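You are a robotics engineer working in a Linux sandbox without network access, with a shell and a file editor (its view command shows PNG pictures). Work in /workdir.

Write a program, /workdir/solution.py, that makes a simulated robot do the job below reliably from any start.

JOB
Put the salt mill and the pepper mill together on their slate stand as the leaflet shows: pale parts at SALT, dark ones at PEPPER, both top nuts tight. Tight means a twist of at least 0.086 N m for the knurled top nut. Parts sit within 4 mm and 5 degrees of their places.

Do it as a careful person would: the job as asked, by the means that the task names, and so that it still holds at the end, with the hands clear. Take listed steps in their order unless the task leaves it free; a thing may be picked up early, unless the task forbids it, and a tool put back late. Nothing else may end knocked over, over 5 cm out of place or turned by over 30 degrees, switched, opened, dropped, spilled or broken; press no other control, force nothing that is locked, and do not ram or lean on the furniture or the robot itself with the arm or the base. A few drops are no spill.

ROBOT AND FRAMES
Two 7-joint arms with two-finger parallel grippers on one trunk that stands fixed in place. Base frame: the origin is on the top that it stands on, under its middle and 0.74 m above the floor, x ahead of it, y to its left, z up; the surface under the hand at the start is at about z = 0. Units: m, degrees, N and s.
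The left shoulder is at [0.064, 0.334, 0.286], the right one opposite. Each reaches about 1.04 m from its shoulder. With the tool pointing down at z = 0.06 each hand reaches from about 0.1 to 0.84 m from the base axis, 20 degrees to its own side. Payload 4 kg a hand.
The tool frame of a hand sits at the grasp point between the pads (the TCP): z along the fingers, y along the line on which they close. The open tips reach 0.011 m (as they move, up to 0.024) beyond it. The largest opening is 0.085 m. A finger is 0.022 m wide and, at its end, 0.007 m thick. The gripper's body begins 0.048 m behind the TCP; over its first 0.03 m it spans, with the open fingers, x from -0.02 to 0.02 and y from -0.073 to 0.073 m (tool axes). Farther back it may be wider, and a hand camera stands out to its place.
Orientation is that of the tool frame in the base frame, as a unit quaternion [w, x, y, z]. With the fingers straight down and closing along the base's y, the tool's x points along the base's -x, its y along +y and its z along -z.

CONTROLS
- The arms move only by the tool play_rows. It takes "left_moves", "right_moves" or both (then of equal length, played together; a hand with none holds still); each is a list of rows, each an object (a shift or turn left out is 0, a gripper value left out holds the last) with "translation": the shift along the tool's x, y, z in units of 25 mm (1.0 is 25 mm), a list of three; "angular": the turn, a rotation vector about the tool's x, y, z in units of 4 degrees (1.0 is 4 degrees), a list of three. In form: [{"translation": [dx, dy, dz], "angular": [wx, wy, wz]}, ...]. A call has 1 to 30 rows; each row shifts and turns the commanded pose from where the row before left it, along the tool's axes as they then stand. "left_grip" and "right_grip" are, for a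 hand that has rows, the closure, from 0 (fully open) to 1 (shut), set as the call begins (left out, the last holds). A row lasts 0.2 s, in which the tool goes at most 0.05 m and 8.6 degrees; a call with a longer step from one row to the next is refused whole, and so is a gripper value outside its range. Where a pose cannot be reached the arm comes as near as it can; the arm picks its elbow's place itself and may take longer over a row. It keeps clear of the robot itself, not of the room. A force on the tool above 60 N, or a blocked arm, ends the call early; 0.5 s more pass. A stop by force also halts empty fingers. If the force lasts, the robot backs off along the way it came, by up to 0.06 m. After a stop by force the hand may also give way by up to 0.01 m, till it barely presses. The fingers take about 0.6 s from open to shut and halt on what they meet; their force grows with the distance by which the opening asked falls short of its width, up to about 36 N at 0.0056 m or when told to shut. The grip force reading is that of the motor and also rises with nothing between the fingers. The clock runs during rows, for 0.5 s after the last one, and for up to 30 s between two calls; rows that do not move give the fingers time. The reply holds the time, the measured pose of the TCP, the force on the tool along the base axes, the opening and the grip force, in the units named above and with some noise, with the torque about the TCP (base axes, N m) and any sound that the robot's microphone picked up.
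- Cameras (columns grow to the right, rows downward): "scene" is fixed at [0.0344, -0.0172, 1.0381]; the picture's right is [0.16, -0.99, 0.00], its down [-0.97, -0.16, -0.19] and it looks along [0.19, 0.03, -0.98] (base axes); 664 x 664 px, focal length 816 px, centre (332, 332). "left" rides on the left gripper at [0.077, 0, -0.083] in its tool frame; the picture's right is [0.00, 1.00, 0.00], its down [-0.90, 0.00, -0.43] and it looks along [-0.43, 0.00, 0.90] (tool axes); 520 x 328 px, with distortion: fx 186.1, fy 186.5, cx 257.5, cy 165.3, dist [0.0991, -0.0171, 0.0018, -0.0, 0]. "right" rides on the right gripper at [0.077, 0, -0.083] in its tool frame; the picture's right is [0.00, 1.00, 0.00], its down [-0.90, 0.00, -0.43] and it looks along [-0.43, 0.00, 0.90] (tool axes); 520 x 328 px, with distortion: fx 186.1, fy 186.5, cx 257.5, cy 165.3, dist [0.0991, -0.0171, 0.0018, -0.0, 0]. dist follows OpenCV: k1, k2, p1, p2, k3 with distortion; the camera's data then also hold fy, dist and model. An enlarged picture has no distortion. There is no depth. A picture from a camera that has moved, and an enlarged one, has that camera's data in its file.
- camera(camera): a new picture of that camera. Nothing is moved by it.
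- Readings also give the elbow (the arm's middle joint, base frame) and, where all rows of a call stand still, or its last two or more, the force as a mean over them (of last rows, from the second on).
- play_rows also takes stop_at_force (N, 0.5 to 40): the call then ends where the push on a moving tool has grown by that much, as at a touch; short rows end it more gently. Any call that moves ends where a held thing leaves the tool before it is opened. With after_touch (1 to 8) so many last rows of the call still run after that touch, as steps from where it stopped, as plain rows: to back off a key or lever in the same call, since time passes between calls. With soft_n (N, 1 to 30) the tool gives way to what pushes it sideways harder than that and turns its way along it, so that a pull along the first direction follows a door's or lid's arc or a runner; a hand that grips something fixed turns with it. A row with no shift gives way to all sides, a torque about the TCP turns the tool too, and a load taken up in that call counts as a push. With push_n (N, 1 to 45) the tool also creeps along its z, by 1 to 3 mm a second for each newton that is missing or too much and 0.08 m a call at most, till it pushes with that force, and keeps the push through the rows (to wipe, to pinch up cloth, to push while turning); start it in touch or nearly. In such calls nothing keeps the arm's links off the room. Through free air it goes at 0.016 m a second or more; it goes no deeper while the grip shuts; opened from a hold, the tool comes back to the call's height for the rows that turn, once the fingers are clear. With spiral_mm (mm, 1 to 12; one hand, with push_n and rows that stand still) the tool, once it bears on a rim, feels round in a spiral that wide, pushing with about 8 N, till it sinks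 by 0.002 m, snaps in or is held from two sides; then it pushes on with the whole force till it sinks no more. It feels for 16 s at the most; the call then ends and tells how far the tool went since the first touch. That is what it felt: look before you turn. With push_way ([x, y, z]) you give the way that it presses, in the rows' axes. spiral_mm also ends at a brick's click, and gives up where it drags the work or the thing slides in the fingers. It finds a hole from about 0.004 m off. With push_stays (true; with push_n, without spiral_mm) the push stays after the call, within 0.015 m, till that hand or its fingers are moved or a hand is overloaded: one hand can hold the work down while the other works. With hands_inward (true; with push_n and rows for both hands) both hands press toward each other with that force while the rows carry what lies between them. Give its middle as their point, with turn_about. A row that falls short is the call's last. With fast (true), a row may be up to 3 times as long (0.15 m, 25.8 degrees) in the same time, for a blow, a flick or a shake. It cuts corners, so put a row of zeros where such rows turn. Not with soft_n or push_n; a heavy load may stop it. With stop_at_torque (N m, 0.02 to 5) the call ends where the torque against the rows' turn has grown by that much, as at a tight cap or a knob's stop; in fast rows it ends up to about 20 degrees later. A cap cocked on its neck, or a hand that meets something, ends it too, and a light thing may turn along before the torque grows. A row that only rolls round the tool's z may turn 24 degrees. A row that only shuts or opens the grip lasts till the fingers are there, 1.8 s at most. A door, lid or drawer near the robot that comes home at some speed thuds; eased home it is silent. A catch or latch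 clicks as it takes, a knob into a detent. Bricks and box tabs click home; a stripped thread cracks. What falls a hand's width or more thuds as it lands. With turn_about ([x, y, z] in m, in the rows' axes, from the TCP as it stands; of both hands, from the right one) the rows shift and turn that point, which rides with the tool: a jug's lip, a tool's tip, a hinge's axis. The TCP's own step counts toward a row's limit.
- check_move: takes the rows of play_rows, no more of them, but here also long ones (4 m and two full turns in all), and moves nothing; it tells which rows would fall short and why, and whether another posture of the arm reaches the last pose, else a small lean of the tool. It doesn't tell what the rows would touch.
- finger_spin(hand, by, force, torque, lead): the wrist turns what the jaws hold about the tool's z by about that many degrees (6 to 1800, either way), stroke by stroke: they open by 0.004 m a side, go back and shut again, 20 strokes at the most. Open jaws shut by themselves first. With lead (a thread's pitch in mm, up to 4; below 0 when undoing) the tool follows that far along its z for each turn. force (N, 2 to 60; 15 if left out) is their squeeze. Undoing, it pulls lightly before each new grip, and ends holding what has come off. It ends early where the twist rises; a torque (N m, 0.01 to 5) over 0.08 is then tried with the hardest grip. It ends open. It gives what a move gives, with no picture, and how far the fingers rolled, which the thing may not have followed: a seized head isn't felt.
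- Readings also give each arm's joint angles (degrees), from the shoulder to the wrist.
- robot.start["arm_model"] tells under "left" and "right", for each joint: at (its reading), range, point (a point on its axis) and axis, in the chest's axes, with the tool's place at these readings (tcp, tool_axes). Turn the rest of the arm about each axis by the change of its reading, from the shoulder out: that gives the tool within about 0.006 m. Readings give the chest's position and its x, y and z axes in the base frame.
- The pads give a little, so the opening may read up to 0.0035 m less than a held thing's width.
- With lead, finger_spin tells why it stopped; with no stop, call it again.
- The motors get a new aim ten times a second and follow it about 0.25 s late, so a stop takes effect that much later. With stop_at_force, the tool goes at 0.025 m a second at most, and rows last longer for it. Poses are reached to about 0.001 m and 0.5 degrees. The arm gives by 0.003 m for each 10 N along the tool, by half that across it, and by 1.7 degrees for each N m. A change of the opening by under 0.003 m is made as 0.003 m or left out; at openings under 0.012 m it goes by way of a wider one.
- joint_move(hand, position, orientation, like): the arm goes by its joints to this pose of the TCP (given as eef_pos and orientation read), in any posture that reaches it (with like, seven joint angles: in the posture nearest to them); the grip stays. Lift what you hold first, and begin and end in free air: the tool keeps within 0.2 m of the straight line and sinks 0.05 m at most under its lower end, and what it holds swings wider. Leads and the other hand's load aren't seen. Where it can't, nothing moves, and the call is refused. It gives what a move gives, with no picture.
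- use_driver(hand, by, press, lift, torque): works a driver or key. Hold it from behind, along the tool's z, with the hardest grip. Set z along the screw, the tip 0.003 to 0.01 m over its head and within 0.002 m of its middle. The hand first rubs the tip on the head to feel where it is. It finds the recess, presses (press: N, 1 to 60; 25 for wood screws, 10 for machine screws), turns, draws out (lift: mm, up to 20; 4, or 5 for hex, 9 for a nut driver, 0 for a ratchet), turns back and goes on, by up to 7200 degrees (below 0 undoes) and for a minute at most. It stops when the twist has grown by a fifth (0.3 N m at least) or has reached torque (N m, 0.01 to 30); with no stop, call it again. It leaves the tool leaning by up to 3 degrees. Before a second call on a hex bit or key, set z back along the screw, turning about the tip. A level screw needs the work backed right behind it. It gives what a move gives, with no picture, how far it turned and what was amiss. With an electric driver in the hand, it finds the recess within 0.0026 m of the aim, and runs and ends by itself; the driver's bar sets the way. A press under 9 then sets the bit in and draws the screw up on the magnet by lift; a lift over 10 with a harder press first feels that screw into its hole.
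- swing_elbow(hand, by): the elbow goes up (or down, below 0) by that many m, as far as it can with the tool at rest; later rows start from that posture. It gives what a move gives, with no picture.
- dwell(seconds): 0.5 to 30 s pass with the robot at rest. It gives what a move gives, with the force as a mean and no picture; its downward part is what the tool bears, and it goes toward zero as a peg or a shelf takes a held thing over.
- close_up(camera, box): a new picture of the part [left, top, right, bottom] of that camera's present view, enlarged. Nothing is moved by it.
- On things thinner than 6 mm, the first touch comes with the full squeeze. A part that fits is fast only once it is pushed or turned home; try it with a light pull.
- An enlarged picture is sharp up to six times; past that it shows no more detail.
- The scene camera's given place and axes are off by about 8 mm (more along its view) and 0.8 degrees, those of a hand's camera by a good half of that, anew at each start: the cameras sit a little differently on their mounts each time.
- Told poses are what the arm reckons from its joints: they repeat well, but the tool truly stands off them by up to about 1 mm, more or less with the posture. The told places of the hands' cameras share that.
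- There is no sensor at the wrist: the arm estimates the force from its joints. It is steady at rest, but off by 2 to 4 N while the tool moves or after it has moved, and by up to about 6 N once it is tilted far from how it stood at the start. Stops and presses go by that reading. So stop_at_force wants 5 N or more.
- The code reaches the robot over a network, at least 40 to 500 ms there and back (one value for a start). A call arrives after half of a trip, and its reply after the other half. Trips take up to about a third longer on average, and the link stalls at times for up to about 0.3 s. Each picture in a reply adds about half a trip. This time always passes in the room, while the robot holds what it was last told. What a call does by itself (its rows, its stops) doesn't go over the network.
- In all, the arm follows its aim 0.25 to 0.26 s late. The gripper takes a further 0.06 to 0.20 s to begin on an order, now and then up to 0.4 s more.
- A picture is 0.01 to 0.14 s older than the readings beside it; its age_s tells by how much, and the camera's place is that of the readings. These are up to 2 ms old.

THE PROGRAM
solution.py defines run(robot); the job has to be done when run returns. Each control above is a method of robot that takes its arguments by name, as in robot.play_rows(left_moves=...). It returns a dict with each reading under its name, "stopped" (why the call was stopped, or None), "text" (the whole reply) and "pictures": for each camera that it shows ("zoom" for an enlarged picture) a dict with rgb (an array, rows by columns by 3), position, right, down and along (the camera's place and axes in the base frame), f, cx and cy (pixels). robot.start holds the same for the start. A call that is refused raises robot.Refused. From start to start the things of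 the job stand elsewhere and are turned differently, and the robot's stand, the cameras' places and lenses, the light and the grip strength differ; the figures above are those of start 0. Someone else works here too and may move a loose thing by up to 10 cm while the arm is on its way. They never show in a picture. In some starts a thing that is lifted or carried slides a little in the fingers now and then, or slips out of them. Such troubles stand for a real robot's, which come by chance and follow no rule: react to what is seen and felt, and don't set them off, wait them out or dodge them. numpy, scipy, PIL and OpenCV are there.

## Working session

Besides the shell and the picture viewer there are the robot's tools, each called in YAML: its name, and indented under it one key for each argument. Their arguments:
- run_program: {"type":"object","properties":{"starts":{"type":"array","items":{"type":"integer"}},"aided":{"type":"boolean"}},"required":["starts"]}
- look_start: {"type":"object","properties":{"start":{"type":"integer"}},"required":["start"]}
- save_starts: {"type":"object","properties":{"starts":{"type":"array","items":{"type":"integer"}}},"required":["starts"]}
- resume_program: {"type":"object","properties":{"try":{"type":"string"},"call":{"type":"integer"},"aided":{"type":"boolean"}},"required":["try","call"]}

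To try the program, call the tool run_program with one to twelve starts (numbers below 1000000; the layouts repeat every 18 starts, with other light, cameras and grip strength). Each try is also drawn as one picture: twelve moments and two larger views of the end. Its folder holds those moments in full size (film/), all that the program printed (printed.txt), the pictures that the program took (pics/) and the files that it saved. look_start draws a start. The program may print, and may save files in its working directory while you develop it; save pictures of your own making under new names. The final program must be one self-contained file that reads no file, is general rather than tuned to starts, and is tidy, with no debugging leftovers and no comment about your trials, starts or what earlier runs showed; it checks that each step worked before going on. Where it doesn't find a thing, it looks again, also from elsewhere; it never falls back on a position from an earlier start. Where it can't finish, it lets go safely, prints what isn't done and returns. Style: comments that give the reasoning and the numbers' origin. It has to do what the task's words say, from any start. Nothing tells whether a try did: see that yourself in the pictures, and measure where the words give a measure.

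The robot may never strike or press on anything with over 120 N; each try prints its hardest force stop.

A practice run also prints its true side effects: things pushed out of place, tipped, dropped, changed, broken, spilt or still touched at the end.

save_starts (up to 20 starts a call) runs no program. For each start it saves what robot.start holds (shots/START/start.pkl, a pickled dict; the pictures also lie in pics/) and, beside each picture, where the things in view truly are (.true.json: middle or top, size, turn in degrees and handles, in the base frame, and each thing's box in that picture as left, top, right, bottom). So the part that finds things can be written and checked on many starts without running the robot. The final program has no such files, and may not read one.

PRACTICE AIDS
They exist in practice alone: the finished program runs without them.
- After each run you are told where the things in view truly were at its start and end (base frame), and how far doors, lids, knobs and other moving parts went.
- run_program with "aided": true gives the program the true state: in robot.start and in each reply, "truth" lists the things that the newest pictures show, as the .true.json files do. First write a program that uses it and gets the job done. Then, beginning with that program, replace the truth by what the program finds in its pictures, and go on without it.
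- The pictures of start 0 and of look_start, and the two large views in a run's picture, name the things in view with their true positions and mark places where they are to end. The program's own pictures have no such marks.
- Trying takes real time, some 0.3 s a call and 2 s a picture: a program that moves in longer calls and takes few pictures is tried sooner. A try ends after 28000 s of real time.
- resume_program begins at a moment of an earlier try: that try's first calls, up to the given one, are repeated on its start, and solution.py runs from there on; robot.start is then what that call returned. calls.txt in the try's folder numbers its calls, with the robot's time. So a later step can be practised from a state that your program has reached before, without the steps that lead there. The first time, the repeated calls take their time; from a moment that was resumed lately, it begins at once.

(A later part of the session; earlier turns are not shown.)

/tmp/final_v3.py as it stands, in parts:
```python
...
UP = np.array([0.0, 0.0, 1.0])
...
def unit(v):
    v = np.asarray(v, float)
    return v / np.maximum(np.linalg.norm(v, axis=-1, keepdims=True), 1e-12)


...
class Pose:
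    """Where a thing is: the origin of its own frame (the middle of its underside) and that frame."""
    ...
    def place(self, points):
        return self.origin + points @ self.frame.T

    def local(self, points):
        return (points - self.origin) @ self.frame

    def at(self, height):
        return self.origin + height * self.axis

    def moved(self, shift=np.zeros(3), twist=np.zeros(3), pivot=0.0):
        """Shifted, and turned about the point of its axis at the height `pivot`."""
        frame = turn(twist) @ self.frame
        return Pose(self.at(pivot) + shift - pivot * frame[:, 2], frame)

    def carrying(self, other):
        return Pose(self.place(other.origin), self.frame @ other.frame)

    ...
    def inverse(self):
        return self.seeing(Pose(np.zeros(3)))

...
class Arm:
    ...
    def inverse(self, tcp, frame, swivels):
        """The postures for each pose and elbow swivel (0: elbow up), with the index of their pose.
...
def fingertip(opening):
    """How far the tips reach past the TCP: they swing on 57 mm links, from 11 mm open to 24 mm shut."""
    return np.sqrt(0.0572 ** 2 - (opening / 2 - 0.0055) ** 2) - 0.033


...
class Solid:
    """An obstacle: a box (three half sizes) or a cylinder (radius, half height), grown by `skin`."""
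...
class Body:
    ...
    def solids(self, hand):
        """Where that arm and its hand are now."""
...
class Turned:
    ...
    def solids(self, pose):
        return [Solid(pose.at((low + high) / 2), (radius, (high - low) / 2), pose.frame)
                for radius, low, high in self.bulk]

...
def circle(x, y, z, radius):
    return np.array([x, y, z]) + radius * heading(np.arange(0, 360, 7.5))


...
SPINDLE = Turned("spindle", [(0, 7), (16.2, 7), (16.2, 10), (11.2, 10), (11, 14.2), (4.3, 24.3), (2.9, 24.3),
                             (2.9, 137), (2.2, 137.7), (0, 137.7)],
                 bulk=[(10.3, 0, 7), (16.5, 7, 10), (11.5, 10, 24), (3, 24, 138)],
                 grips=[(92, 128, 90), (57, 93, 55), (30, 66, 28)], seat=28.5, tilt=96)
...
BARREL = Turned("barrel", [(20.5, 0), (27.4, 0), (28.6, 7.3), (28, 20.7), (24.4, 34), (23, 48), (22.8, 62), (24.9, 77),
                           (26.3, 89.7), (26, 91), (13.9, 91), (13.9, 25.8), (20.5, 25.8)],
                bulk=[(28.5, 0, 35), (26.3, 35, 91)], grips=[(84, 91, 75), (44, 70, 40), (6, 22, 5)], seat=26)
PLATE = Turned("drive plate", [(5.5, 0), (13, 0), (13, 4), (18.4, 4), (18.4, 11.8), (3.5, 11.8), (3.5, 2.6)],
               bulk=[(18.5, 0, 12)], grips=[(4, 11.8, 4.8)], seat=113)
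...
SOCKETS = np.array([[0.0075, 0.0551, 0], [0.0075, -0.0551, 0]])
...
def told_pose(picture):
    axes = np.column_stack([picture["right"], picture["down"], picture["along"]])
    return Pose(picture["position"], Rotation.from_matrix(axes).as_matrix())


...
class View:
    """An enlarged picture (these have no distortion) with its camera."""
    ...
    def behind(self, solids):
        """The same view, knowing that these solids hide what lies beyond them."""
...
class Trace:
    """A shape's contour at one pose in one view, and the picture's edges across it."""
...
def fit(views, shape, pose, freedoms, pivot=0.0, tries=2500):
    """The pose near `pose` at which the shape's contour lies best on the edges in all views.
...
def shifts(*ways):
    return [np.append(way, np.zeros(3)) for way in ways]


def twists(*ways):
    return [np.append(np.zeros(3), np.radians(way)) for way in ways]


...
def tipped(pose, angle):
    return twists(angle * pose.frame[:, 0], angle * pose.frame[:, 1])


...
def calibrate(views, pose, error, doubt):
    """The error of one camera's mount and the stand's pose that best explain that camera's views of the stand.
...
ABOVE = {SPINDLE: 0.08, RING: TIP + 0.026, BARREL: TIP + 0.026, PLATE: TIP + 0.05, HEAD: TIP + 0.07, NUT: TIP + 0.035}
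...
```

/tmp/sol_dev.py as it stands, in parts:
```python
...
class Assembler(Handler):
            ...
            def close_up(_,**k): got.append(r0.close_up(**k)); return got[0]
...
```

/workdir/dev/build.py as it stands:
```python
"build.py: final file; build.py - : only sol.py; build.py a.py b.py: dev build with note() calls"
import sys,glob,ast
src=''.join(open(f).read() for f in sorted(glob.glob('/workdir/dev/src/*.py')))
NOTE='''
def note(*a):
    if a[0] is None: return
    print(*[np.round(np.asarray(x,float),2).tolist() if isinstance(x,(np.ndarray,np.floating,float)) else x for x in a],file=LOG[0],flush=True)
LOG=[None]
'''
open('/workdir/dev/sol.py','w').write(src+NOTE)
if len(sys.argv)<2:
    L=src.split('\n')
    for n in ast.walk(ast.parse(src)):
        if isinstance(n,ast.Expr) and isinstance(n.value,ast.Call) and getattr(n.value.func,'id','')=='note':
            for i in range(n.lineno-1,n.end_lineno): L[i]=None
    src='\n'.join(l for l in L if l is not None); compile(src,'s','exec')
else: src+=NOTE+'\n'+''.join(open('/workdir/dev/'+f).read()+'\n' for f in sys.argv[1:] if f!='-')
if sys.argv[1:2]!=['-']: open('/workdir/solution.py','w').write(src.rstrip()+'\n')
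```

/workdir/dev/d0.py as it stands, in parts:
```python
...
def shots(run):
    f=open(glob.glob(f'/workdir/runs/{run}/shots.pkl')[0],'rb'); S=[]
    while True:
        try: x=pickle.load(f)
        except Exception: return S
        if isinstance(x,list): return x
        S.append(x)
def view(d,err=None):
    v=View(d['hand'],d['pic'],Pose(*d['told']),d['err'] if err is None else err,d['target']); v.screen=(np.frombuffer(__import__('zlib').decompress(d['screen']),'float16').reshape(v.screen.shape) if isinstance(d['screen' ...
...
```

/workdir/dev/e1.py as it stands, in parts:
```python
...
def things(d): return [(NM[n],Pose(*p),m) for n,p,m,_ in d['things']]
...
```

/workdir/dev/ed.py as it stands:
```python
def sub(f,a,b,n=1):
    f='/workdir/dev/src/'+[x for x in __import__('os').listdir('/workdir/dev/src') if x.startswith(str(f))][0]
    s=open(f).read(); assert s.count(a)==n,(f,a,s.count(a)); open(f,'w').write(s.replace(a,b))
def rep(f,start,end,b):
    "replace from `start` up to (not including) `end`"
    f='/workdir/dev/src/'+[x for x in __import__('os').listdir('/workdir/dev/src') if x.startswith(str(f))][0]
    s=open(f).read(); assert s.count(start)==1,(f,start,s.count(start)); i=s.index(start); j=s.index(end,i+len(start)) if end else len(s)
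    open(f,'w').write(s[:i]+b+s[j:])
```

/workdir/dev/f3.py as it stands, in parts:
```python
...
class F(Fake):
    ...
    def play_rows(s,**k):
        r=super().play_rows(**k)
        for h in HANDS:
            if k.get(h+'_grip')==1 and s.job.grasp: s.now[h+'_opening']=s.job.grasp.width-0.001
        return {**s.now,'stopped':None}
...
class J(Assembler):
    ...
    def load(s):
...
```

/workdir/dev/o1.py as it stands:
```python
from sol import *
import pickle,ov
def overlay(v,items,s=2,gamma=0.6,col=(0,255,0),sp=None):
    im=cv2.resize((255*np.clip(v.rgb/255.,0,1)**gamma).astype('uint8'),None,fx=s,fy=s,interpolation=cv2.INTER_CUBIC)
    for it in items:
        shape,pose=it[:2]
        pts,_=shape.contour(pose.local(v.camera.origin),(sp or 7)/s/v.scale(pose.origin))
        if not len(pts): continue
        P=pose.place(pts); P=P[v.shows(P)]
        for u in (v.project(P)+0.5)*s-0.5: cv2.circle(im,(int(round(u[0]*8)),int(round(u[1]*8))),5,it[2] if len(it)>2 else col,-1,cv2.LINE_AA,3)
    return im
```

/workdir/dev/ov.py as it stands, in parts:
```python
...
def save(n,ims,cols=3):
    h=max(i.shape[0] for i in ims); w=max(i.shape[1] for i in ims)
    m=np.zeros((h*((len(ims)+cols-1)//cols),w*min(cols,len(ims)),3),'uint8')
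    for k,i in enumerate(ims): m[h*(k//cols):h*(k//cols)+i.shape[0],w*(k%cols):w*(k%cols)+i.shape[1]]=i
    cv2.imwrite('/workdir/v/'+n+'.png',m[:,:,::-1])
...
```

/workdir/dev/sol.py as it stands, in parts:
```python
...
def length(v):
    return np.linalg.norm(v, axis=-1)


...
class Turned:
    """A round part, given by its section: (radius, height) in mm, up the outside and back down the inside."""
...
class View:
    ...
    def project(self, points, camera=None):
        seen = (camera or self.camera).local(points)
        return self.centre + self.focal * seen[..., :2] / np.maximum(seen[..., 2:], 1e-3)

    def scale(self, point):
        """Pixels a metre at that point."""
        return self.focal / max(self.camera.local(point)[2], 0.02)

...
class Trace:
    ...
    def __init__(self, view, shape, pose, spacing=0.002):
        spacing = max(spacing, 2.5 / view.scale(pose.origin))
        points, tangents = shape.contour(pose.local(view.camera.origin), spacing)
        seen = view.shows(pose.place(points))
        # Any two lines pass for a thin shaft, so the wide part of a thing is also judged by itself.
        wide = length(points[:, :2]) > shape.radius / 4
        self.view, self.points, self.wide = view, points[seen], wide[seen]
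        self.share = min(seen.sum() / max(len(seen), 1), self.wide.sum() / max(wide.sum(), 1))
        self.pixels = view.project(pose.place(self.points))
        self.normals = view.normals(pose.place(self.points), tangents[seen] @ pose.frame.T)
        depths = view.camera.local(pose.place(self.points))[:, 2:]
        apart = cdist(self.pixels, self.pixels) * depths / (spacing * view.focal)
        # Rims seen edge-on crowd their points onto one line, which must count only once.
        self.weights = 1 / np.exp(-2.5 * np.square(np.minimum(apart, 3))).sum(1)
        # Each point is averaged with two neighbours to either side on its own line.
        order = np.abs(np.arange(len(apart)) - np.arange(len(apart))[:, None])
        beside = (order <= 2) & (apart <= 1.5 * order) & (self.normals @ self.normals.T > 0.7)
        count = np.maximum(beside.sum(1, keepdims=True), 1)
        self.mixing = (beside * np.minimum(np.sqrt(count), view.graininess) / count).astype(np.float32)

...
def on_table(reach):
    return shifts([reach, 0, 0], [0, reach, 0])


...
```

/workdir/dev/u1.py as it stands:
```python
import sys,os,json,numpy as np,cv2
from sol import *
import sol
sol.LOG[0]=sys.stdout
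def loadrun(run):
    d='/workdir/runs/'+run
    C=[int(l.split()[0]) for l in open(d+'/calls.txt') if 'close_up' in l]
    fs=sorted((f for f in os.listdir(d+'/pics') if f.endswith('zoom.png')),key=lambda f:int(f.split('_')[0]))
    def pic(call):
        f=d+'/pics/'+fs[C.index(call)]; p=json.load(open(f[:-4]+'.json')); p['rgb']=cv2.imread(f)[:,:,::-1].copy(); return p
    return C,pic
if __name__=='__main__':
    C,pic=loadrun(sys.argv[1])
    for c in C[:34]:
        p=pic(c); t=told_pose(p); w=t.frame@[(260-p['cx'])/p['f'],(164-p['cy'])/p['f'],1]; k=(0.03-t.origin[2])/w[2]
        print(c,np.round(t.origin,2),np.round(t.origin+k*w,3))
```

```bash
cd /workdir; cat > solution.py <<'E'
import numpy as np
def show(r):
    print(r['clock'],bool(r['stopped']),*[r['left_'+k] for k in ('eef_pos','contact_force','ft_torque','opening')],end=' ')
def tr(r):
    for t in r.get('truth',[]):
        if any(w in t['name'] for w in ('plate','mill spindle')) and 'star' not in t['name'] and t['centre'][1]>0 and t['centre'][2]>.05: print(t['name'][:7],t['centre'],t['tilt'],end=' ')
    print()
def run(robot):
    show(robot.start)
    r=robot.close_up(camera='left',box=[195,150,325,232]); tr(r)
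    for i in range(9):
        r=robot.play_rows(left_moves=[{'translation':[0,0,0.0013/0.025]}]*(2 if i<2 else 1),stop_at_force=7); show(r)
        tr(robot.close_up(camera='left',box=[195,150,325,232]))
        if r['stopped']: break
E
```

```text
(no output)
```

resume_program:
  try: "041_start135"
  call: 338
  aided: true

```text
start 135: the program ran to its end; ended at 747 s after 19 calls; force stops 0; side effects: pm salt plate is still touched; picture: runs/043_start135/film.png
truly, at the start (base frame, m): mill spindle middle [0.467, -0.094, 0.069], turned 99.0 degrees; salt grinding ring middle [0.111, -0.098, 0.007], turned -134.0 degrees; salt mill barrel middle [0.351, 0.075, 0.046], turned 176.0 degrees; drive plate middle [0.157, 0.09, 0.006], turned 129.0 degrees; salt mill head middle [0.275, -0.246, 0.02], turned -37.0 degrees; mill spindle middle [0.363, -0.152, 0.069], turned 95.0 degrees; pepper grinding ring middle [0.275, 0.222, 0.007], turned 178.0 degrees; pepper mill barrel middle [0.422, -0.262, 0.046], turned -172.0 degrees; drive plate middle [0.084, -0.186, 0.006], turned 170.0 degrees; pepper mill head middle [0.354, 0.283, 0.02], turned 155.0 degrees; knurled top nut middle [0.392, 0.154, 0.009], turned -179.0 degrees; knurled top nut middle [0.421, -0.152, 0.009], turned 115.0 degrees; spindle block middle [0.373, -0.04, 0.009], turned -90.0 degrees; leaflet middle [0.603, -0.018, 0.133], turned -89.0 degrees; slate mill stand middle [0.248, -0.04, 0.018], turned -90.0 degrees
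truly, at the end (base frame, m): mill spindle middle [0.258, 0.014, 0.098], turned 90.0 degrees; salt mill barrel middle [0.257, 0.014, 0.072], turned 176.0 degrees; drive plate middle [0.255, 0.017, 0.167], turned 102.0 degrees; salt mill head middle [0.275, -0.246, 0.02], turned -37.0 degrees; mill spindle middle [0.256, -0.095, 0.098], turned 90.0 degrees; pepper mill barrel middle [0.257, -0.093, 0.072], turned -171.0 degrees; drive plate middle [0.084, -0.186, 0.006], turned 170.0 degrees; pepper mill head middle [0.354, 0.283, 0.02], turned 155.0 degrees; knurled top nut middle [0.392, 0.154, 0.009], turned -179.0 degrees; knurled top nut middle [0.421, -0.152, 0.009], turned 115.0 degrees; slate mill stand middle [0.248, -0.04, 0.018], turned -90.0 degrees; spindle block middle [0.373, -0.04, 0.009], turned -90.0 degrees; leaflet middle [0.603, -0.018, 0.133], turned -89.0 degrees; star face plate middle [0.348, -0.498, 0.01], turned -54.0 degrees
732.5 False [0.2526, 0.0177, 0.1997] [-0.5, -2.1, 1.5] [0.34, 0.04, -0.03] 0.0367 mill sp [0.257, 0.015, 0.098] 0 drive p [0.253, 0.018, 0.178] 0 
734.2 False [0.2525, 0.0176, 0.1975] [1.3, -1.5, 0.1] [0.27, 0.21, 0.06] 0.0367 mill sp [0.257, 0.015, 0.098] 0 drive p [0.253, 0.017, 0.176] 0 
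735.8 False [0.2526, 0.0175, 0.1948] [-0.3, -1.4, 0.5] [0.24, -0.08, -0.09] 0.0367 mill sp [0.257, 0.015, 0.098] 0 drive p [0.253, 0.017, 0.173] 0 
737.3 False [0.2527, 0.0173, 0.1948] [-0.5, -1.6, 3.8] [0.42, -0.17, -0.12] 0.0367 mill sp [0.257, 0.015, 0.098] 0 drive p [0.253, 0.017, 0.173] 0 
738.8 False [0.2528, 0.017, 0.1947] [0.1, -1.9, 6.4] [0.53, -0.17, -0.1] 0.0367 mill sp [0.257, 0.015, 0.098] 0 drive p [0.253, 0.017, 0.173] 0 
740.4 False [0.2526, 0.0174, 0.1932] [0.0, -1.2, 6.3] [0.44, -0.04, -0.07] 0.0367 mill sp [0.257, 0.015, 0.098] 1 drive p [0.253, 0.017, 0.172] 11 
742.0 False [0.2524, 0.0178, 0.1914] [0.2, -1.2, 5.6] [0.43, 0.09, 0.01] 0.0367 mill sp [0.257, 0.015, 0.098] 1 drive p [0.253, 0.017, 0.171] 23 
743.5 False [0.2526, 0.0177, 0.19] [-0.6, -1.9, 5.8] [0.49, -0.12, -0.07] 0.0367 mill sp [0.258, 0.014, 0.098] 1 drive p [0.254, 0.017, 0.17] 30 
745.0 False [0.2528, 0.0179, 0.1885] [-1.3, -1.0, 4.7] [0.42, -0.14, -0.12] 0.0367 mill sp [0.258, 0.014, 0.098] 1 drive p [0.254, 0.017, 0.169] 39 
746.6 False [0.2533, 0.0176, 0.187] [0.6, -0.9, 5.1] [0.33, 0.13, -0.01] 0.0355 mill sp [0.258, 0.014, 0.098] 1 drive p [0.255, 0.017, 0.167] 54
```

```bash
cd /workdir; cp /tmp/final_v3.py solution.py; cd dev; cat > u3.py <<'E'
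from u1 import *
import ov
def setup(run,cal,sxy):
    C,pic=loadrun(run)
    V=lambda c,e,t: View('left',pic(c),told_pose(pic(c)),e,t)
    st=Pose([*sxy,0]); views=[V(c,np.zeros(6),st.at(.03)) for c in cal]
    err,stand,n=calibrate(views,st,np.zeros(6),0.01); err,stand,n=calibrate(views,stand,err,0.004)
    print('cal',n,np.round(err*1e3,1),np.round(stand.origin*1e3,1))
    return V,err,stand
mount=Pose([0.077,0,-0.083],np.column_stack([[0,1,0],unit([-.9026,0,-.4305]),unit([-.4305,0,.9026])]))
sock=SOCKETS[np.argmax(SOCKETS[:,1])]
def dots(v,shape,p,crop):
    im=cv2.resize(v.rgb,None,fx=2,fy=2); t=Trace(v,shape,p,0.001)
    for u in t.pixels: cv2.circle(im,tuple(np.round((u+.5)*2-.5).astype(int)),1,(0,255,0),-1)
    return im[crop]
ims=[]; rng=np.random.default_rng(1)
for run,cal,sxy,a,b in (('041_start135',[88,95,101,105,108,111,117,120],(.248,-.04),333,335),('041_start136',[85,92,96,99,101,104,110,113],(.248,-.09),419,421),('041_start136',[64,70,75,78,119,124],(.248,-.09),419,421)):
    V,err,stand=setup(run,cal,sxy)
    sp0=Pose(stand.place(sock+SPINDLE.seat*UP),stand.frame); bar=Pose(stand.place(sock+BARREL.seat*UP))
    v=V(b,err,sp0.at(.13)).behind(BARREL.solids(bar)); tool=v.told.carrying(mount.inverse())
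    for k in range(5):
        sp=sp0.moved(np.append(rng.normal(0,.0003,2),0)*(k>0))
        seen,m,_=fit([v],SPINDLE,sp,tipped(sp,1.2))
        print(b,'tip',np.round(tool.frame.T@(seen.at(SPINDLE.height)-sp0.at(SPINDLE.height))*1e3,2),round(m,2))
        if k<2: ims.append(dots(v,SPINDLE,seen,np.s_[80:480,370:670]))
    tool=V(a,err,sp0.at(.2)).told.carrying(mount.inverse())
    v=V(a,err,sp0.at(.195)); w=0.0367
    v=v.behind([Solid(tool.place([0,s*(w/2+0.0035),fingertip(w)-0.019]),(0.011,0.0035,0.019),tool.frame) for s in (1,-1)])
    for k in range(4):
        pose=Pose([*sp0.origin[:2],ABOVE[PLATE]]).moved(rng.normal(0,.0004,3)*(k>0)); across=tool.frame[:,1]; ahead=np.cross(across,pose.axis); pivot=pose.local(tool.origin)[2]
        firm=fit([v],PLATE,pose,shifts(0.003*ahead,0.001*across)+twists(3*across,ahead),pivot)
        slid=fit([v],PLATE,pose,shifts(0.008*ahead,0.001*across,0.01*pose.axis)+twists(15*across,2*ahead),pivot,8000)
        print(a,*[x for p,m,_ in (firm,slid) for x in (np.round(tool.frame.T@(p.origin-pose.origin)*1e3,2),round(m,2))])
ov.save('u',ims,6)
E
python3 u3.py
```

```text
cal 8 [-0.1 -4.2 -5.6 -6.2  7.1  2.4] [248.1 -40.1   0. ]
335 tip [-0.4   0.49  0.  ] 0.91
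335 tip [-0.4   0.54  0.  ] 0.87
335 tip [2.09 0.49 0.02] 0.86
335 tip [3.76 0.56 0.05] 0.97
335 tip [1.93 0.53 0.02] 0.9
333 [ 0.17  0.36 -0.  ] 0.96 [-0.28  0.37  0.49] 0.97
333 [0.43 0.56 0.  ] 0.95 [-0.24  0.58  0.73] 0.97
333 [-0.05  0.46 -0.  ] 0.97 [-0.22  0.47  0.18] 0.97
333 [-0.02  0.41 -0.  ] 0.96 [-0.38  0.42  0.38] 0.97
cal 8 [ 1.6 -5.   1.8  5.3 10.1  2.3] [248.3 -89.6   0. ]
421 tip [ 1.41 -0.45  0.01] 0.52
421 tip [ 1.74 -0.21  0.02] 0.48
421 tip [ 1.76 -0.42  0.01] 0.45
421 tip [ 1.41 -0.47  0.01] 0.52
421 tip [ 1.51 -0.78  0.02] 0.5
419 [-2.19 -0.52 -0.  ] 0.21 [8.51 2.58 2.7 ] 0.47
419 [-0.45 -0.57 -0.  ] 0.23 [8.62 2.24 2.04] 0.46
419 [ 0.06 -0.21 -0.06] 0.23 [5.53 1.84 5.2 ] 0.4
419 [-0.7  -0.23  0.  ] 0.2 [7.24 2.35 3.09] 0.41
cal 6 [-1.9  1.5 -6.5  8.9  1.5 -2.7] [248.2 -90.4   0. ]
421 tip [1.02 0.15 0.  ] 0.9
421 tip [2.23 0.03 0.02] 0.82
421 tip [ 3.23 -0.03  0.03] 0.91
421 tip [1.75 0.06 0.01] 0.89
421 tip [1.67 0.03 0.01] 0.88
419 [ 1.49 -0.34 -0.  ] 0.99 [ 1.13 -0.32  0.44] 0.99
419 [ 1.87 -0.46 -0.  ] 0.99 [ 1.61 -0.44  0.32] 0.99
419 [ 1.06 -0.32 -0.  ] 0.99 [ 1.01 -0.31  0.05] 0.99
419 [ 1.38  0.12 -0.  ] 0.99 [1.16 0.14 0.27] 0.98
```

View /workdir/v/u.png

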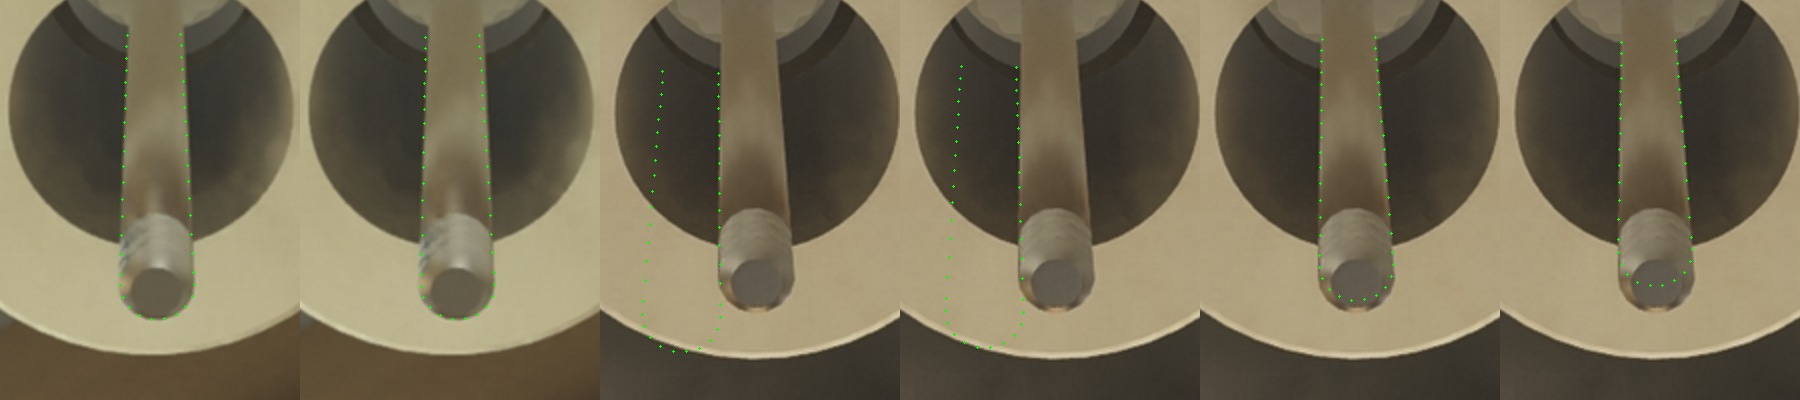

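```bash
cd /workdir/dev; cat k.py; ls -d ../runs/*/shots.pkl | wc -l; ls -d ../runs/*/shots.pkl | tail -42 | cut -d/ -f3 | tr '\n' ' '; cat e1.py | head -30; sed -n 120,158p src/50_shapes.py; grep -h "  tip" ../runs/03[0-4]*/notes.txt | wc -l;  grep -h "  tip" ../runs/03[0-4]*/notes.txt | python3 -c "
import sys,re,numpy as np
A=np.array([[float(x) for x in re.findall(r'-?\d+\.\d+',l)] for l in sys.stdin]); r=np.hypot(A[:,0],A[:,1]); print(np.histogram(r,[0,.5,1,1.5,2,2.5,3,4,9])); print(np.histogram(A[:,3],[0,.5,.6,.7,.8,.9,1.01]))"
```

```text
import pickle,time,zlib,resource
np.set_printoptions(precision=2,suppress=True,linewidth=200)
def run(robot):
    LOG[0]=open('notes.txt','w'); job=Assembler(robot); shots=open('shots.pkl','wb'); look=job.look
    def look2(hand,target,radius):
        import sys
        got=[]; r0=job.robot
        class R:
            def __getattr__(_,k): return getattr(r0,k)
            def close_up(_,**k): got.append(r0.close_up(**k)); return got[0]
        job.robot=R()
        try: v=look(hand,target,radius)
        finally: job.robot=r0
        f=sys._getframe(1); f=f.f_back if f.f_code.co_name.startswith(('<','shots')) else f
        g=job.grasp; P=lambda p:(p.origin,p.frame)
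        pickle.dump(dict(tag=f.f_code.co_name,hand=hand,pic=got[0]['pictures']['zoom'],now={k:x for k,x in job.now.items() if k not in('pictures','arm_model','truth')},told=P(v.told),screen=zlib.compress(v.screen.astype('float16').tobytes()),clock=job.now['clock'],target=target,err=job.errors[hand],
            things=[(t.shape.name,P(t.pose),t.mill,t.shade) for t in job.things],grasp=g and (g.part.shape.name,g.hand,P(g.hold)),stands={h:P(p) for h,p in job.stands.items()},sides=job.sides),shots); shots.flush()
        return v
    job.look=look2
    if 'meddle' in globals(): meddle(job,robot)
    try:
        try: job.assemble()
        except Trouble as why: print(f"Stopped: {why}.")
        job.finish(); print('undone',job.undone(),'clock',job.now['clock'],'cpu',time.process_time(),'rss',resource.getrusage(0).ru_maxrss//1000)
    finally: shots.close()
74
023_start10 023_start11 023_start13 023_start17 023_start19 023_start5 024_start20 024_start21 024_start24 024_start26 024_start27 024_start30 025_start18 025_start20 025_start24 025_start27 025_start30 025_start34 028_start24 029_start1 029_start2 029_start5 029_start8 031_start102 031_start106 031_start107 031_start108 031_start109 031_start110 033_start111 033_start112 033_start113 033_start114 033_start115 033_start116 034_start117 034_start118 034_start119 034_start120 034_start121 034_start122 038_start119 from d0 import *
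import sys
NM={s.name:s for s in PARTS+(STAND,BLOCK)}
def things(d): return [(NM[n],Pose(*p),m) for n,p,m,_ in d['things']]
def show(S,idx,name='m',cols=3,s=1,only=None):
    ims=[]
    for i in idx:
        d=S[i]; v=view(d); it=[(a,b) for a,b,m in things(d) if only is None or a in only]
        im=overlay(v,it,s,sp=9); cv2.putText(im,f"{i} {d['tag']} {d['hand']}",(4,14),0,0.5,(255,255,0)); ims.append(im)
    ov.save(name,ims,cols)
if __name__=='__main__':
    S=shots(sys.argv[1])
    if len(sys.argv)==2: print(' '.join(f"{i}:{d['tag'][:6]}" for i,d in enumerate(S)))
    else: show(S,list(map(int,sys.argv[2:])))

def circle(x, y, z, radius):
    return np.array([x, y, z]) + radius * heading(np.arange(0, 360, 7.5))


# The sections were measured with the hand cameras, from several sides.
SPINDLE = Turned("spindle", [(0, 7), (16.2, 7), (16.2, 10), (11.2, 10), (11, 14.2), (4.3, 24.3), (2.9, 24.3),
                             (2.9, 137), (2.2, 137.7), (0, 137.7)],
                 bulk=[(10.3, 0, 7), (16.5, 7, 10), (11.5, 10, 24), (3, 24, 138)],
                 grips=[(92, 128, 90), (57, 93, 55), (30, 66, 28)], seat=28.5, tilt=96)
RING = Turned("grinding ring", [(12.4, 0), (18.5, 0), (18.5, 13.2), (12.4, 13.2)],
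              bulk=[(18.5, 0, 14)], grips=[(0.5, 13, -5)], seat=38.5, tilt=90)
BARREL = Turned("barrel", [(20.5, 0), (27.4, 0), (28.6, 7.3), (28, 20.7), (24.4, 34), (23, 48), (22.8, 62), (24.9, 77),
                           (26.3, 89.7), (26, 91), (13.9, 91), (13.9, 25.8), (20.5, 25.8)],
                bulk=[(28.5, 0, 35), (26.3, 35, 91)], grips=[(84, 91, 75), (44, 70, 40), (6, 22, 5)], seat=26)
PLATE = Turned("drive plate", [(5.5, 0), (13, 0), (13, 4), (18.4, 4), (18.4, 11.8), (3.5, 11.8), (3.5, 2.6)],
               bulk=[(18.5, 0, 12)], grips=[(4, 11.8, 4.8)], seat=113)
HEAD = Turned("head", [(21.5, 0), (25, 0), (27.9, 8.6), (28.2, 18.9), (26.1, 28.7), (20, 35.8), (10, 39.2), (3.7, 39.2),
                       (3.7, 10), (7, 7), (21.5, 7)],
              bulk=[(28.2, 0, 30), (25, 30, 39)], grips=[(9, 21, 4)], seat=117.5)
NUT = Turned("top nut", [(4.3, 0), (8.8, 0), (10, 1.3), (10, 11.2), (8, 15.2), (4, 16.7), (0, 17), (0, 12), (3.3, 12),
                         (3.3, 1)], bulk=[(10, 0, 17)], grips=[(1.3, 11.2, 2.5)], seat=157.5)
PARTS = (SPINDLE, RING, BARREL, PLATE, HEAD, NUT)        # in the leaflet's order
SHADED = (RING, BARREL, HEAD)                            # these come as a pale and a dark one
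TIP, SOCKET_RIM = SPINDLE.seat + SPINDLE.height, 0.035
THREAD = 0.0056                                          # how far above its seat the nut rests before it is turned
# The stand's x points from the labels to the sockets.
SOCKETS = np.array([[0.0075, 0.0551, 0], [0.0075, -0.0551, 0]])
LABELS = np.array([[-0.0353, 0.0551, 0.0263], [-0.0353, -0.0551, 0.0263]])
MILLS = ("salt", "pepper")
STAND = Drawn("stand", (50, 100, 26), [loop for y in (55.1, -55.1) for loop in (
    circle(7.5, y, 35, 17.6), rectangle(7.5, y, 35, 7.6, 7.6), rectangle(-35.3, y, 26.3, 11.3, 30.1))],
              bosses=[(7.5, y, 15, 35) for y in (55.1, -55.1)])
BLOCK = Drawn("block", (30, 65, 17), [rectangle(0, 0, 17, 30, 65)] + [rectangle(0, y, 17, 7.6, 7.6) for y in (35, -35)])
# Of the leaflet, which leans back by 20 degrees, only the lowest 8 cm show from above. Its origin is on its foot.
LEAFLET = Drawn("leaflet", (0, 210, 265), [np.array([(29, 210, 80), (0, 210, 0), (0, -210, 0), (29, -210, 80),
                                                     (0, -210, 0), (0, 210, 0)])])


109
(array([38, 31, 15,  8,  4,  8,  5,  0]), array([0. , 0.5, 1. , 1.5, 2. , 2.5, 3. , 4. , 9. ]))
(array([12,  2,  5, 10, 28, 52]), array([0.  , 0.5 , 0.6 , 0.7 , 0.8 , 0.9 , 1.01]))
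```

```bash
cd /workdir/dev; cat d0.py | head -40; cat > u4.py <<'E'
from e1 import *
import glob,pickle
T=[]
for f in sorted(glob.glob('../runs/*/shots.pkl')):
    run=f.split('/')[2]
    if int(run[:3])<20: continue
    try: S=shots(run)
    except Exception as e: print(run,e); continue
    for i,d in enumerate(S):
        if d['tag']=='sight' and d['grasp'] and d['grasp'][0] in('drive plate','head','top nut'): d['run']=run; d['i']=i; T.append(d)
print(len(T)); pickle.dump(T,open('/tmp/tips.pkl','wb'))
E
python3 u4.py; nproc
```

```text
from sol import *
import pickle,ov,json,glob
from o1 import overlay
np.set_printoptions(precision=2,suppress=True,linewidth=200)
SH={'spindle':SPINDLE,'ring':RING,'barrel':BARREL,'plate':PLATE,'head':HEAD,'nut':NUT}
def shots(run):
    f=open(glob.glob(f'/workdir/runs/{run}/shots.pkl')[0],'rb'); S=[]
    while True:
        try: x=pickle.load(f)
        except Exception: return S
        if isinstance(x,list): return x
        S.append(x)
def view(d,err=None):
    v=View(d['hand'],d['pic'],Pose(*d['told']),d['err'] if err is None else err,d['target']); v.screen=(np.frombuffer(__import__('zlib').decompress(d['screen']),'float16').reshape(v.screen.shape) if isinstance(d['screen'],bytes) else d['screen']).astype('float32'); v.hand=d['hand']; v.tag=d['tag']; v.rgb=d['pic']['rgb']; return v
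def truth(n):
    T={(t['name'],tuple(t['centre'])):t for f in glob.glob(f'/workdir/shots/{n%18}/pics/*.true.json') for t in json.load(open(f))['things']}
    return list(T.values())
if __name__=='__main__':
    S=shots('016_start0'); V=[view(d) for d in S if d['tag']=='over']
    print([v.size for v in V],[round(v.scale(d['target'])) for v,d in zip(V,S)])
    ims=[]
    for v in V:
        im=(255*(v.rgb/255.)**0.7).astype('uint8'); im[np.isfinite(v.screen)]//=2; ims.append(im)
    ov.save('m',ims,3)
259
2
```

```bash
cd /workdir/dev; cat > u5.py <<'E'
from e1 import *
T=pickle.load(open('/tmp/tips.pkl','rb'))
def prep(d):
    v=view(d); sp=Pose(d['target']-(SPINDLE.height-0.008)*UP)
    v=v.behind([s for a,b,m in things(d) if a in PARTS and not (a is SPINDLE and length((b.origin-sp.origin)[:2])<.01) for s in a.solids(b)])
    return v,sp
def crop(v,sp,shape=None,pose=None,n=150):
    c=v.project(sp.at(SPINDLE.height-.002)); s=n/(0.017*v.scale(sp.at(SPINDLE.height)))
    M=np.array([[s,0,n/2-s*c[0]],[0,s,n/2-s*c[1]]]); im=cv2.warpAffine((255*(v.rgb/255.)**.8).astype('uint8'),M,(n,n),flags=cv2.INTER_CUBIC)
    if shape:
        for u in Trace(v,shape,pose,0.0012).pixels: cv2.circle(im,tuple(np.round((M@[*u,1])*8).astype(int)),6,(0,255,0),-1,cv2.LINE_AA,3)
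    return im
if __name__=='__main__':
    ims=[]
    for k in range(0,len(T),4)[:60]:
        d=T[k]; v,sp=prep(d); seen,m,_=fit([v],SPINDLE,sp,tipped(sp,1.2)); im=crop(v,sp,SPINDLE,seen)
        cv2.putText(im,f"{k} {d['grasp'][0][:3]} {m:.2f} {length(seen.at(.1377)-sp.at(.1377))*1e3:.1f}",(2,12),0,.4,(255,255,0)); ims.append(im)
    ov.save('u',ims,10)
E
python3 u5.py
```

```text
(no output)
```

View /workdir/v/u.png

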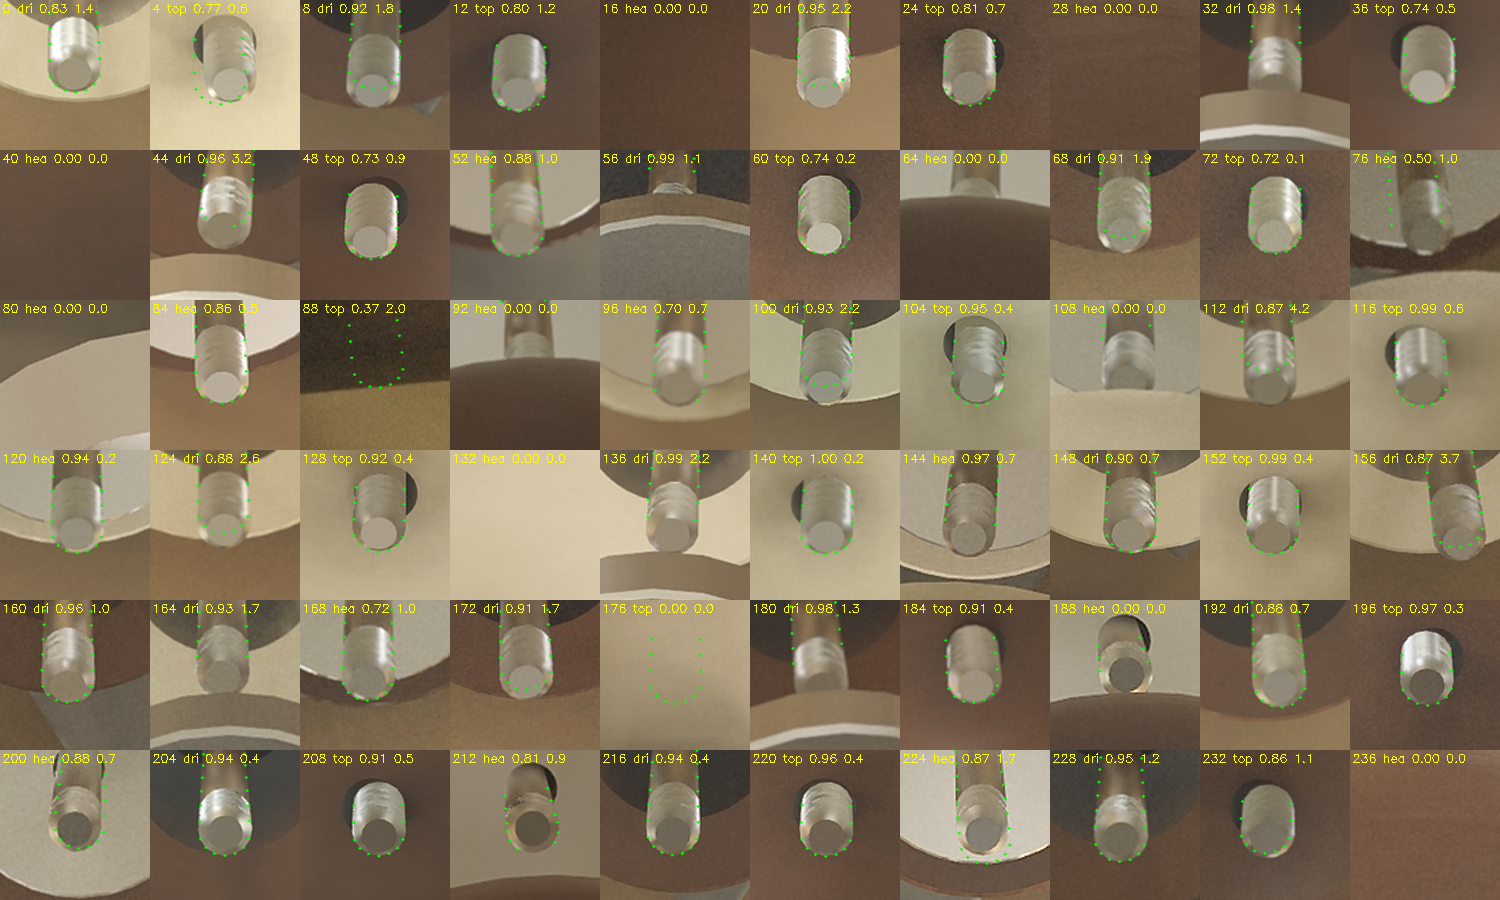

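```bash
cd /workdir/dev; PYTHONPATH=. python3 - <<'E'
from ed import *
sub(60,'spacing = max(spacing, 2.5 / view.scale(pose.origin))','spacing = max(min(spacing, shape.radius / 4), 2.5 / view.scale(pose.origin))')
E
grep -n "Trace(" src/*.py; python3 build.py -; cat > u6.py <<'E'
from u5 import *
import sys
def stud(r=3.0,L=10,top=2.0,c=1.4): return Turned('stud',[(0,0),(r,0),(r,L-c),(top,L),(0,L)],[(r,0,L)],[(0,1,0)],0)
P=[prep(T[k]) for k in range(100,259,3)]
def go(S,P,reach=.0025):
    R=[]
    for v,sp in P:
        p0=Pose(sp.at(SPINDLE.height-S.height)); p,m,sh=fit([v],S,p0,on_table(reach)); 
        toward=unit((v.camera.origin-p0.origin)*[1,1,0]); R.append([(p.origin-p0.origin)@toward*1e3,(p.origin-p0.origin)@np.cross(UP,toward)*1e3,m,sh])
    return np.array(R)
if __name__=='__main__':
    for kw in ({},dict(r=3.1),dict(r=2.9),dict(L=9),dict(L=11),dict(L=12),dict(L=8),dict(top=1.9,c=1.5),dict(top=2.1,c=1.25),dict(top=2.2,c=1.1),dict(top=1.8,c=1.65)):
        R=go(stud(**kw),P); R=R[R[:,3]>.9]; print(kw,len(R),np.median(R,0),R.std(0),np.percentile(R[:,2],10).round(2))
E
python3 u6.py
```

```text
src/60_vision.py:162:        traces = [Trace(view, shape, posed(x)) for view in views]
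src/60_vision.py:284:                trace = Trace(view, STAND, seen)
{} 40 [-0.41  0.05  0.95  1.  ] [0.51 0.44 0.05 0.02] 0.88
{'r': 3.1} 38 [-0.42  0.04  0.93  1.  ] [0.53 0.44 0.08 0.  ] 0.78
{'r': 2.9} 40 [-0.39  0.04  0.94  1.  ] [0.52 0.44 0.04 0.01] 0.88
{'L': 9} 40 [-0.28  0.04  0.94  1.  ] [0.52 0.44 0.05 0.01] 0.86
{'L': 11} 38 [-0.45  0.1   0.91  1.  ] [0.44 0.44 0.07 0.  ] 0.83
{'L': 12} 40 [-0.41  0.06  0.86  1.  ] [0.43 0.44 0.09 0.01] 0.75
{'L': 8} 40 [-0.18  0.04  0.84  1.  ] [0.49 0.44 0.07 0.01] 0.74
{'top': 1.9, 'c': 1.5} 40 [-0.44  0.04  0.94  1.  ] [0.51 0.44 0.05 0.01] 0.87
{'top': 2.1, 'c': 1.25} 39 [-0.41  0.06  0.93  1.  ] [0.51 0.44 0.05 0.01] 0.87
{'top': 2.2, 'c': 1.1} 38 [-0.39  0.08  0.91  1.  ] [0.52 0.44 0.05 0.  ] 0.83
{'top': 1.8, 'c': 1.65} 40 [-0.45  0.02  0.91  1.  ] [0.51 0.44 0.05 0.01] 0.84
```

```bash
cd /workdir/dev; cat > u7.py <<'E'
from u5 import *
from u6 import stud
S=stud(r=2.95,L=9.6); top=0.1669
rng=np.random.default_rng(0); R=[]; ims=[]
for k,d in enumerate(T):
    v,sp=prep(d); p0=Pose(sp.origin*[1,1,0]+(top-S.height)*UP); toward=unit((v.camera.origin-p0.origin)*[1,1,0]); out=[]
    for j in range(3):
        p,m,sh=fit([v],S,p0.moved(np.append(rng.normal(0,.0006,2),0)*(j>0)),on_table(.003)); out.append((p,m,sh))
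    p,m,sh=out[0]; o=p.origin-p0.origin; spread=max(length(q.origin-p.origin) for q,_,_ in out)*1e3
    R.append([o@toward*1e3,o@np.cross(UP,toward)*1e3,m,sh,spread,['dri','hea','top'].index(d['grasp'][0][:3]),int(d['run'][:3])])
    if m>0 and (spread>.5 or m<.75 or length(o)>.0016 or sh<.8):
        im=crop(v,sp,S,p); cv2.putText(im,f"{k} m{m:.2f} s{sh:.2f}",(2,12),0,.4,(255,255,0)); cv2.putText(im,f"{length(o)*1e3:.1f} ~{spread:.1f}",(2,144),0,.4,(255,255,0)); ims.append(im)
R=np.array(R); ok=(R[:,2]>.6)&(R[:,3]>.7)
for s in range(3):
    a=R[:,5]==s; r=R[ok&a]; print(s,a.sum(),len(r),'recent',(a&(R[:,6]>=31)).sum(),(ok&a&(R[:,6]>=31)).sum(),np.median(r[:,:5],0),r[:,:2].std(0),r[:,4].max())
print(len(ims)); ov.save('u',ims[:60],10)
E
python3 u7.py
```

```text
0 87 61 recent 40 32 [-0.14  0.11  0.93  1.    0.  ] [0.74 0.48] 4.6062731316480585
1 90 43 recent 34 22 [0.09 0.08 0.91 1.   0.  ] [0.41 0.44] 0.02564762483545651
2 82 77 recent 37 35 [-0.06  0.13  0.93  1.    0.  ] [0.61 0.42] 0.44405850478414427
48
```

View /workdir/v/u.png

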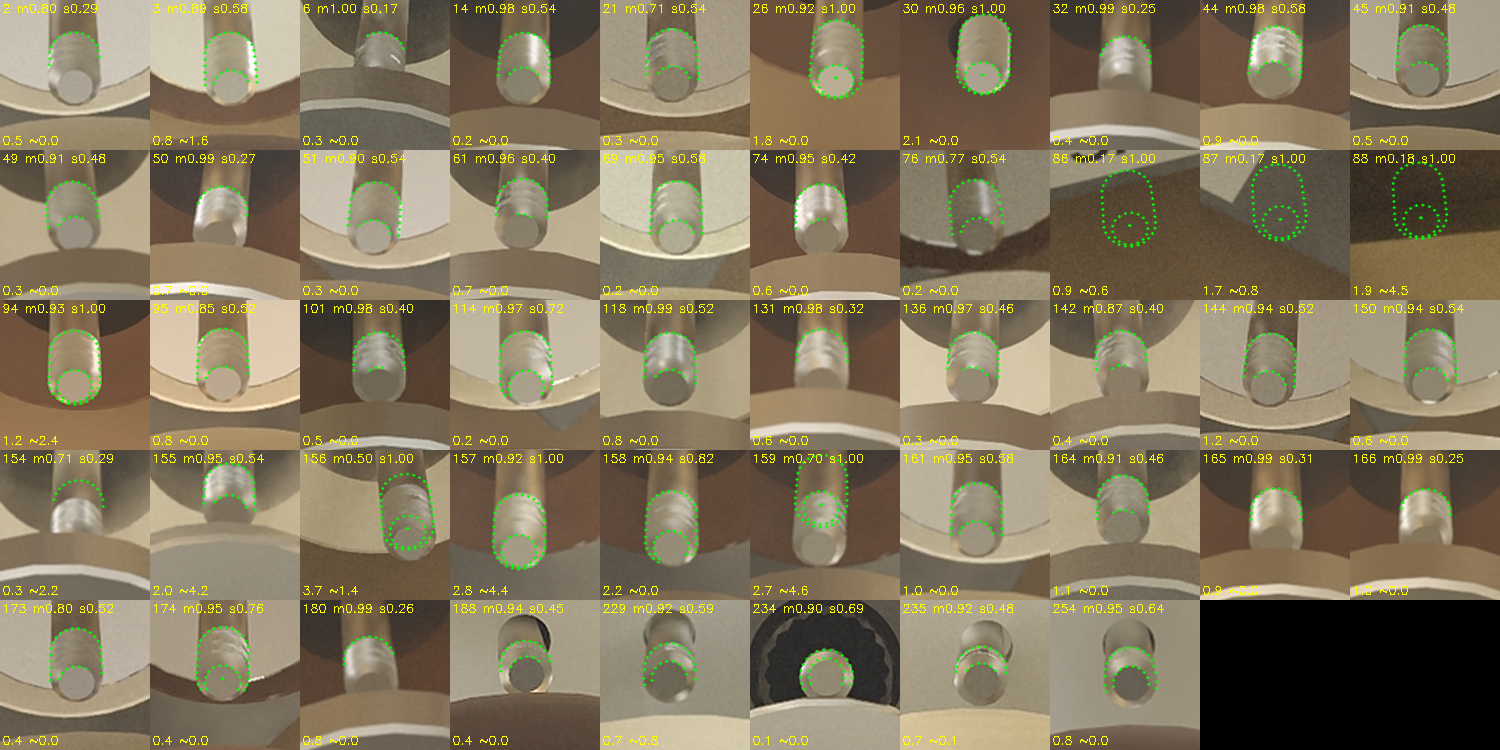

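```bash
cd /workdir/dev; sed -i 's/on_table(.003)/on_table(.005)/; s/ or sh<.8)/)/; s/ok=(R\[:,2\]>.6)&(R\[:,3\]>.7)/ok=(R[:,2]>.7)\&(R[:,3]>.2)/' u7.py; python3 u7.py; python3 -c "
import pickle;T=pickle.load(open('/tmp/tips.pkl','rb'))
for k in (26,30,86,154,156,159): print(k,T[k]['run'],T[k]['clock'])"
```

```text
0 87 79 recent 40 38 [-0.13  0.13  0.94  1.    0.  ] [0.68 0.45] 4.381378752222036
1 90 59 recent 34 29 [0.   0.06 0.91 1.   0.  ] [0.45 0.43] 5.657462103536693
2 82 77 recent 37 35 [-0.06  0.13  0.93  1.    0.  ] [0.61 0.42] 1.3645111027114962
23
26 022_start7 680.8
30 022_start7 1071.4
86 024_start24 2975.7
154 031_start106 967.0
156 031_start106 1192.8
159 031_start106 1319.5
```

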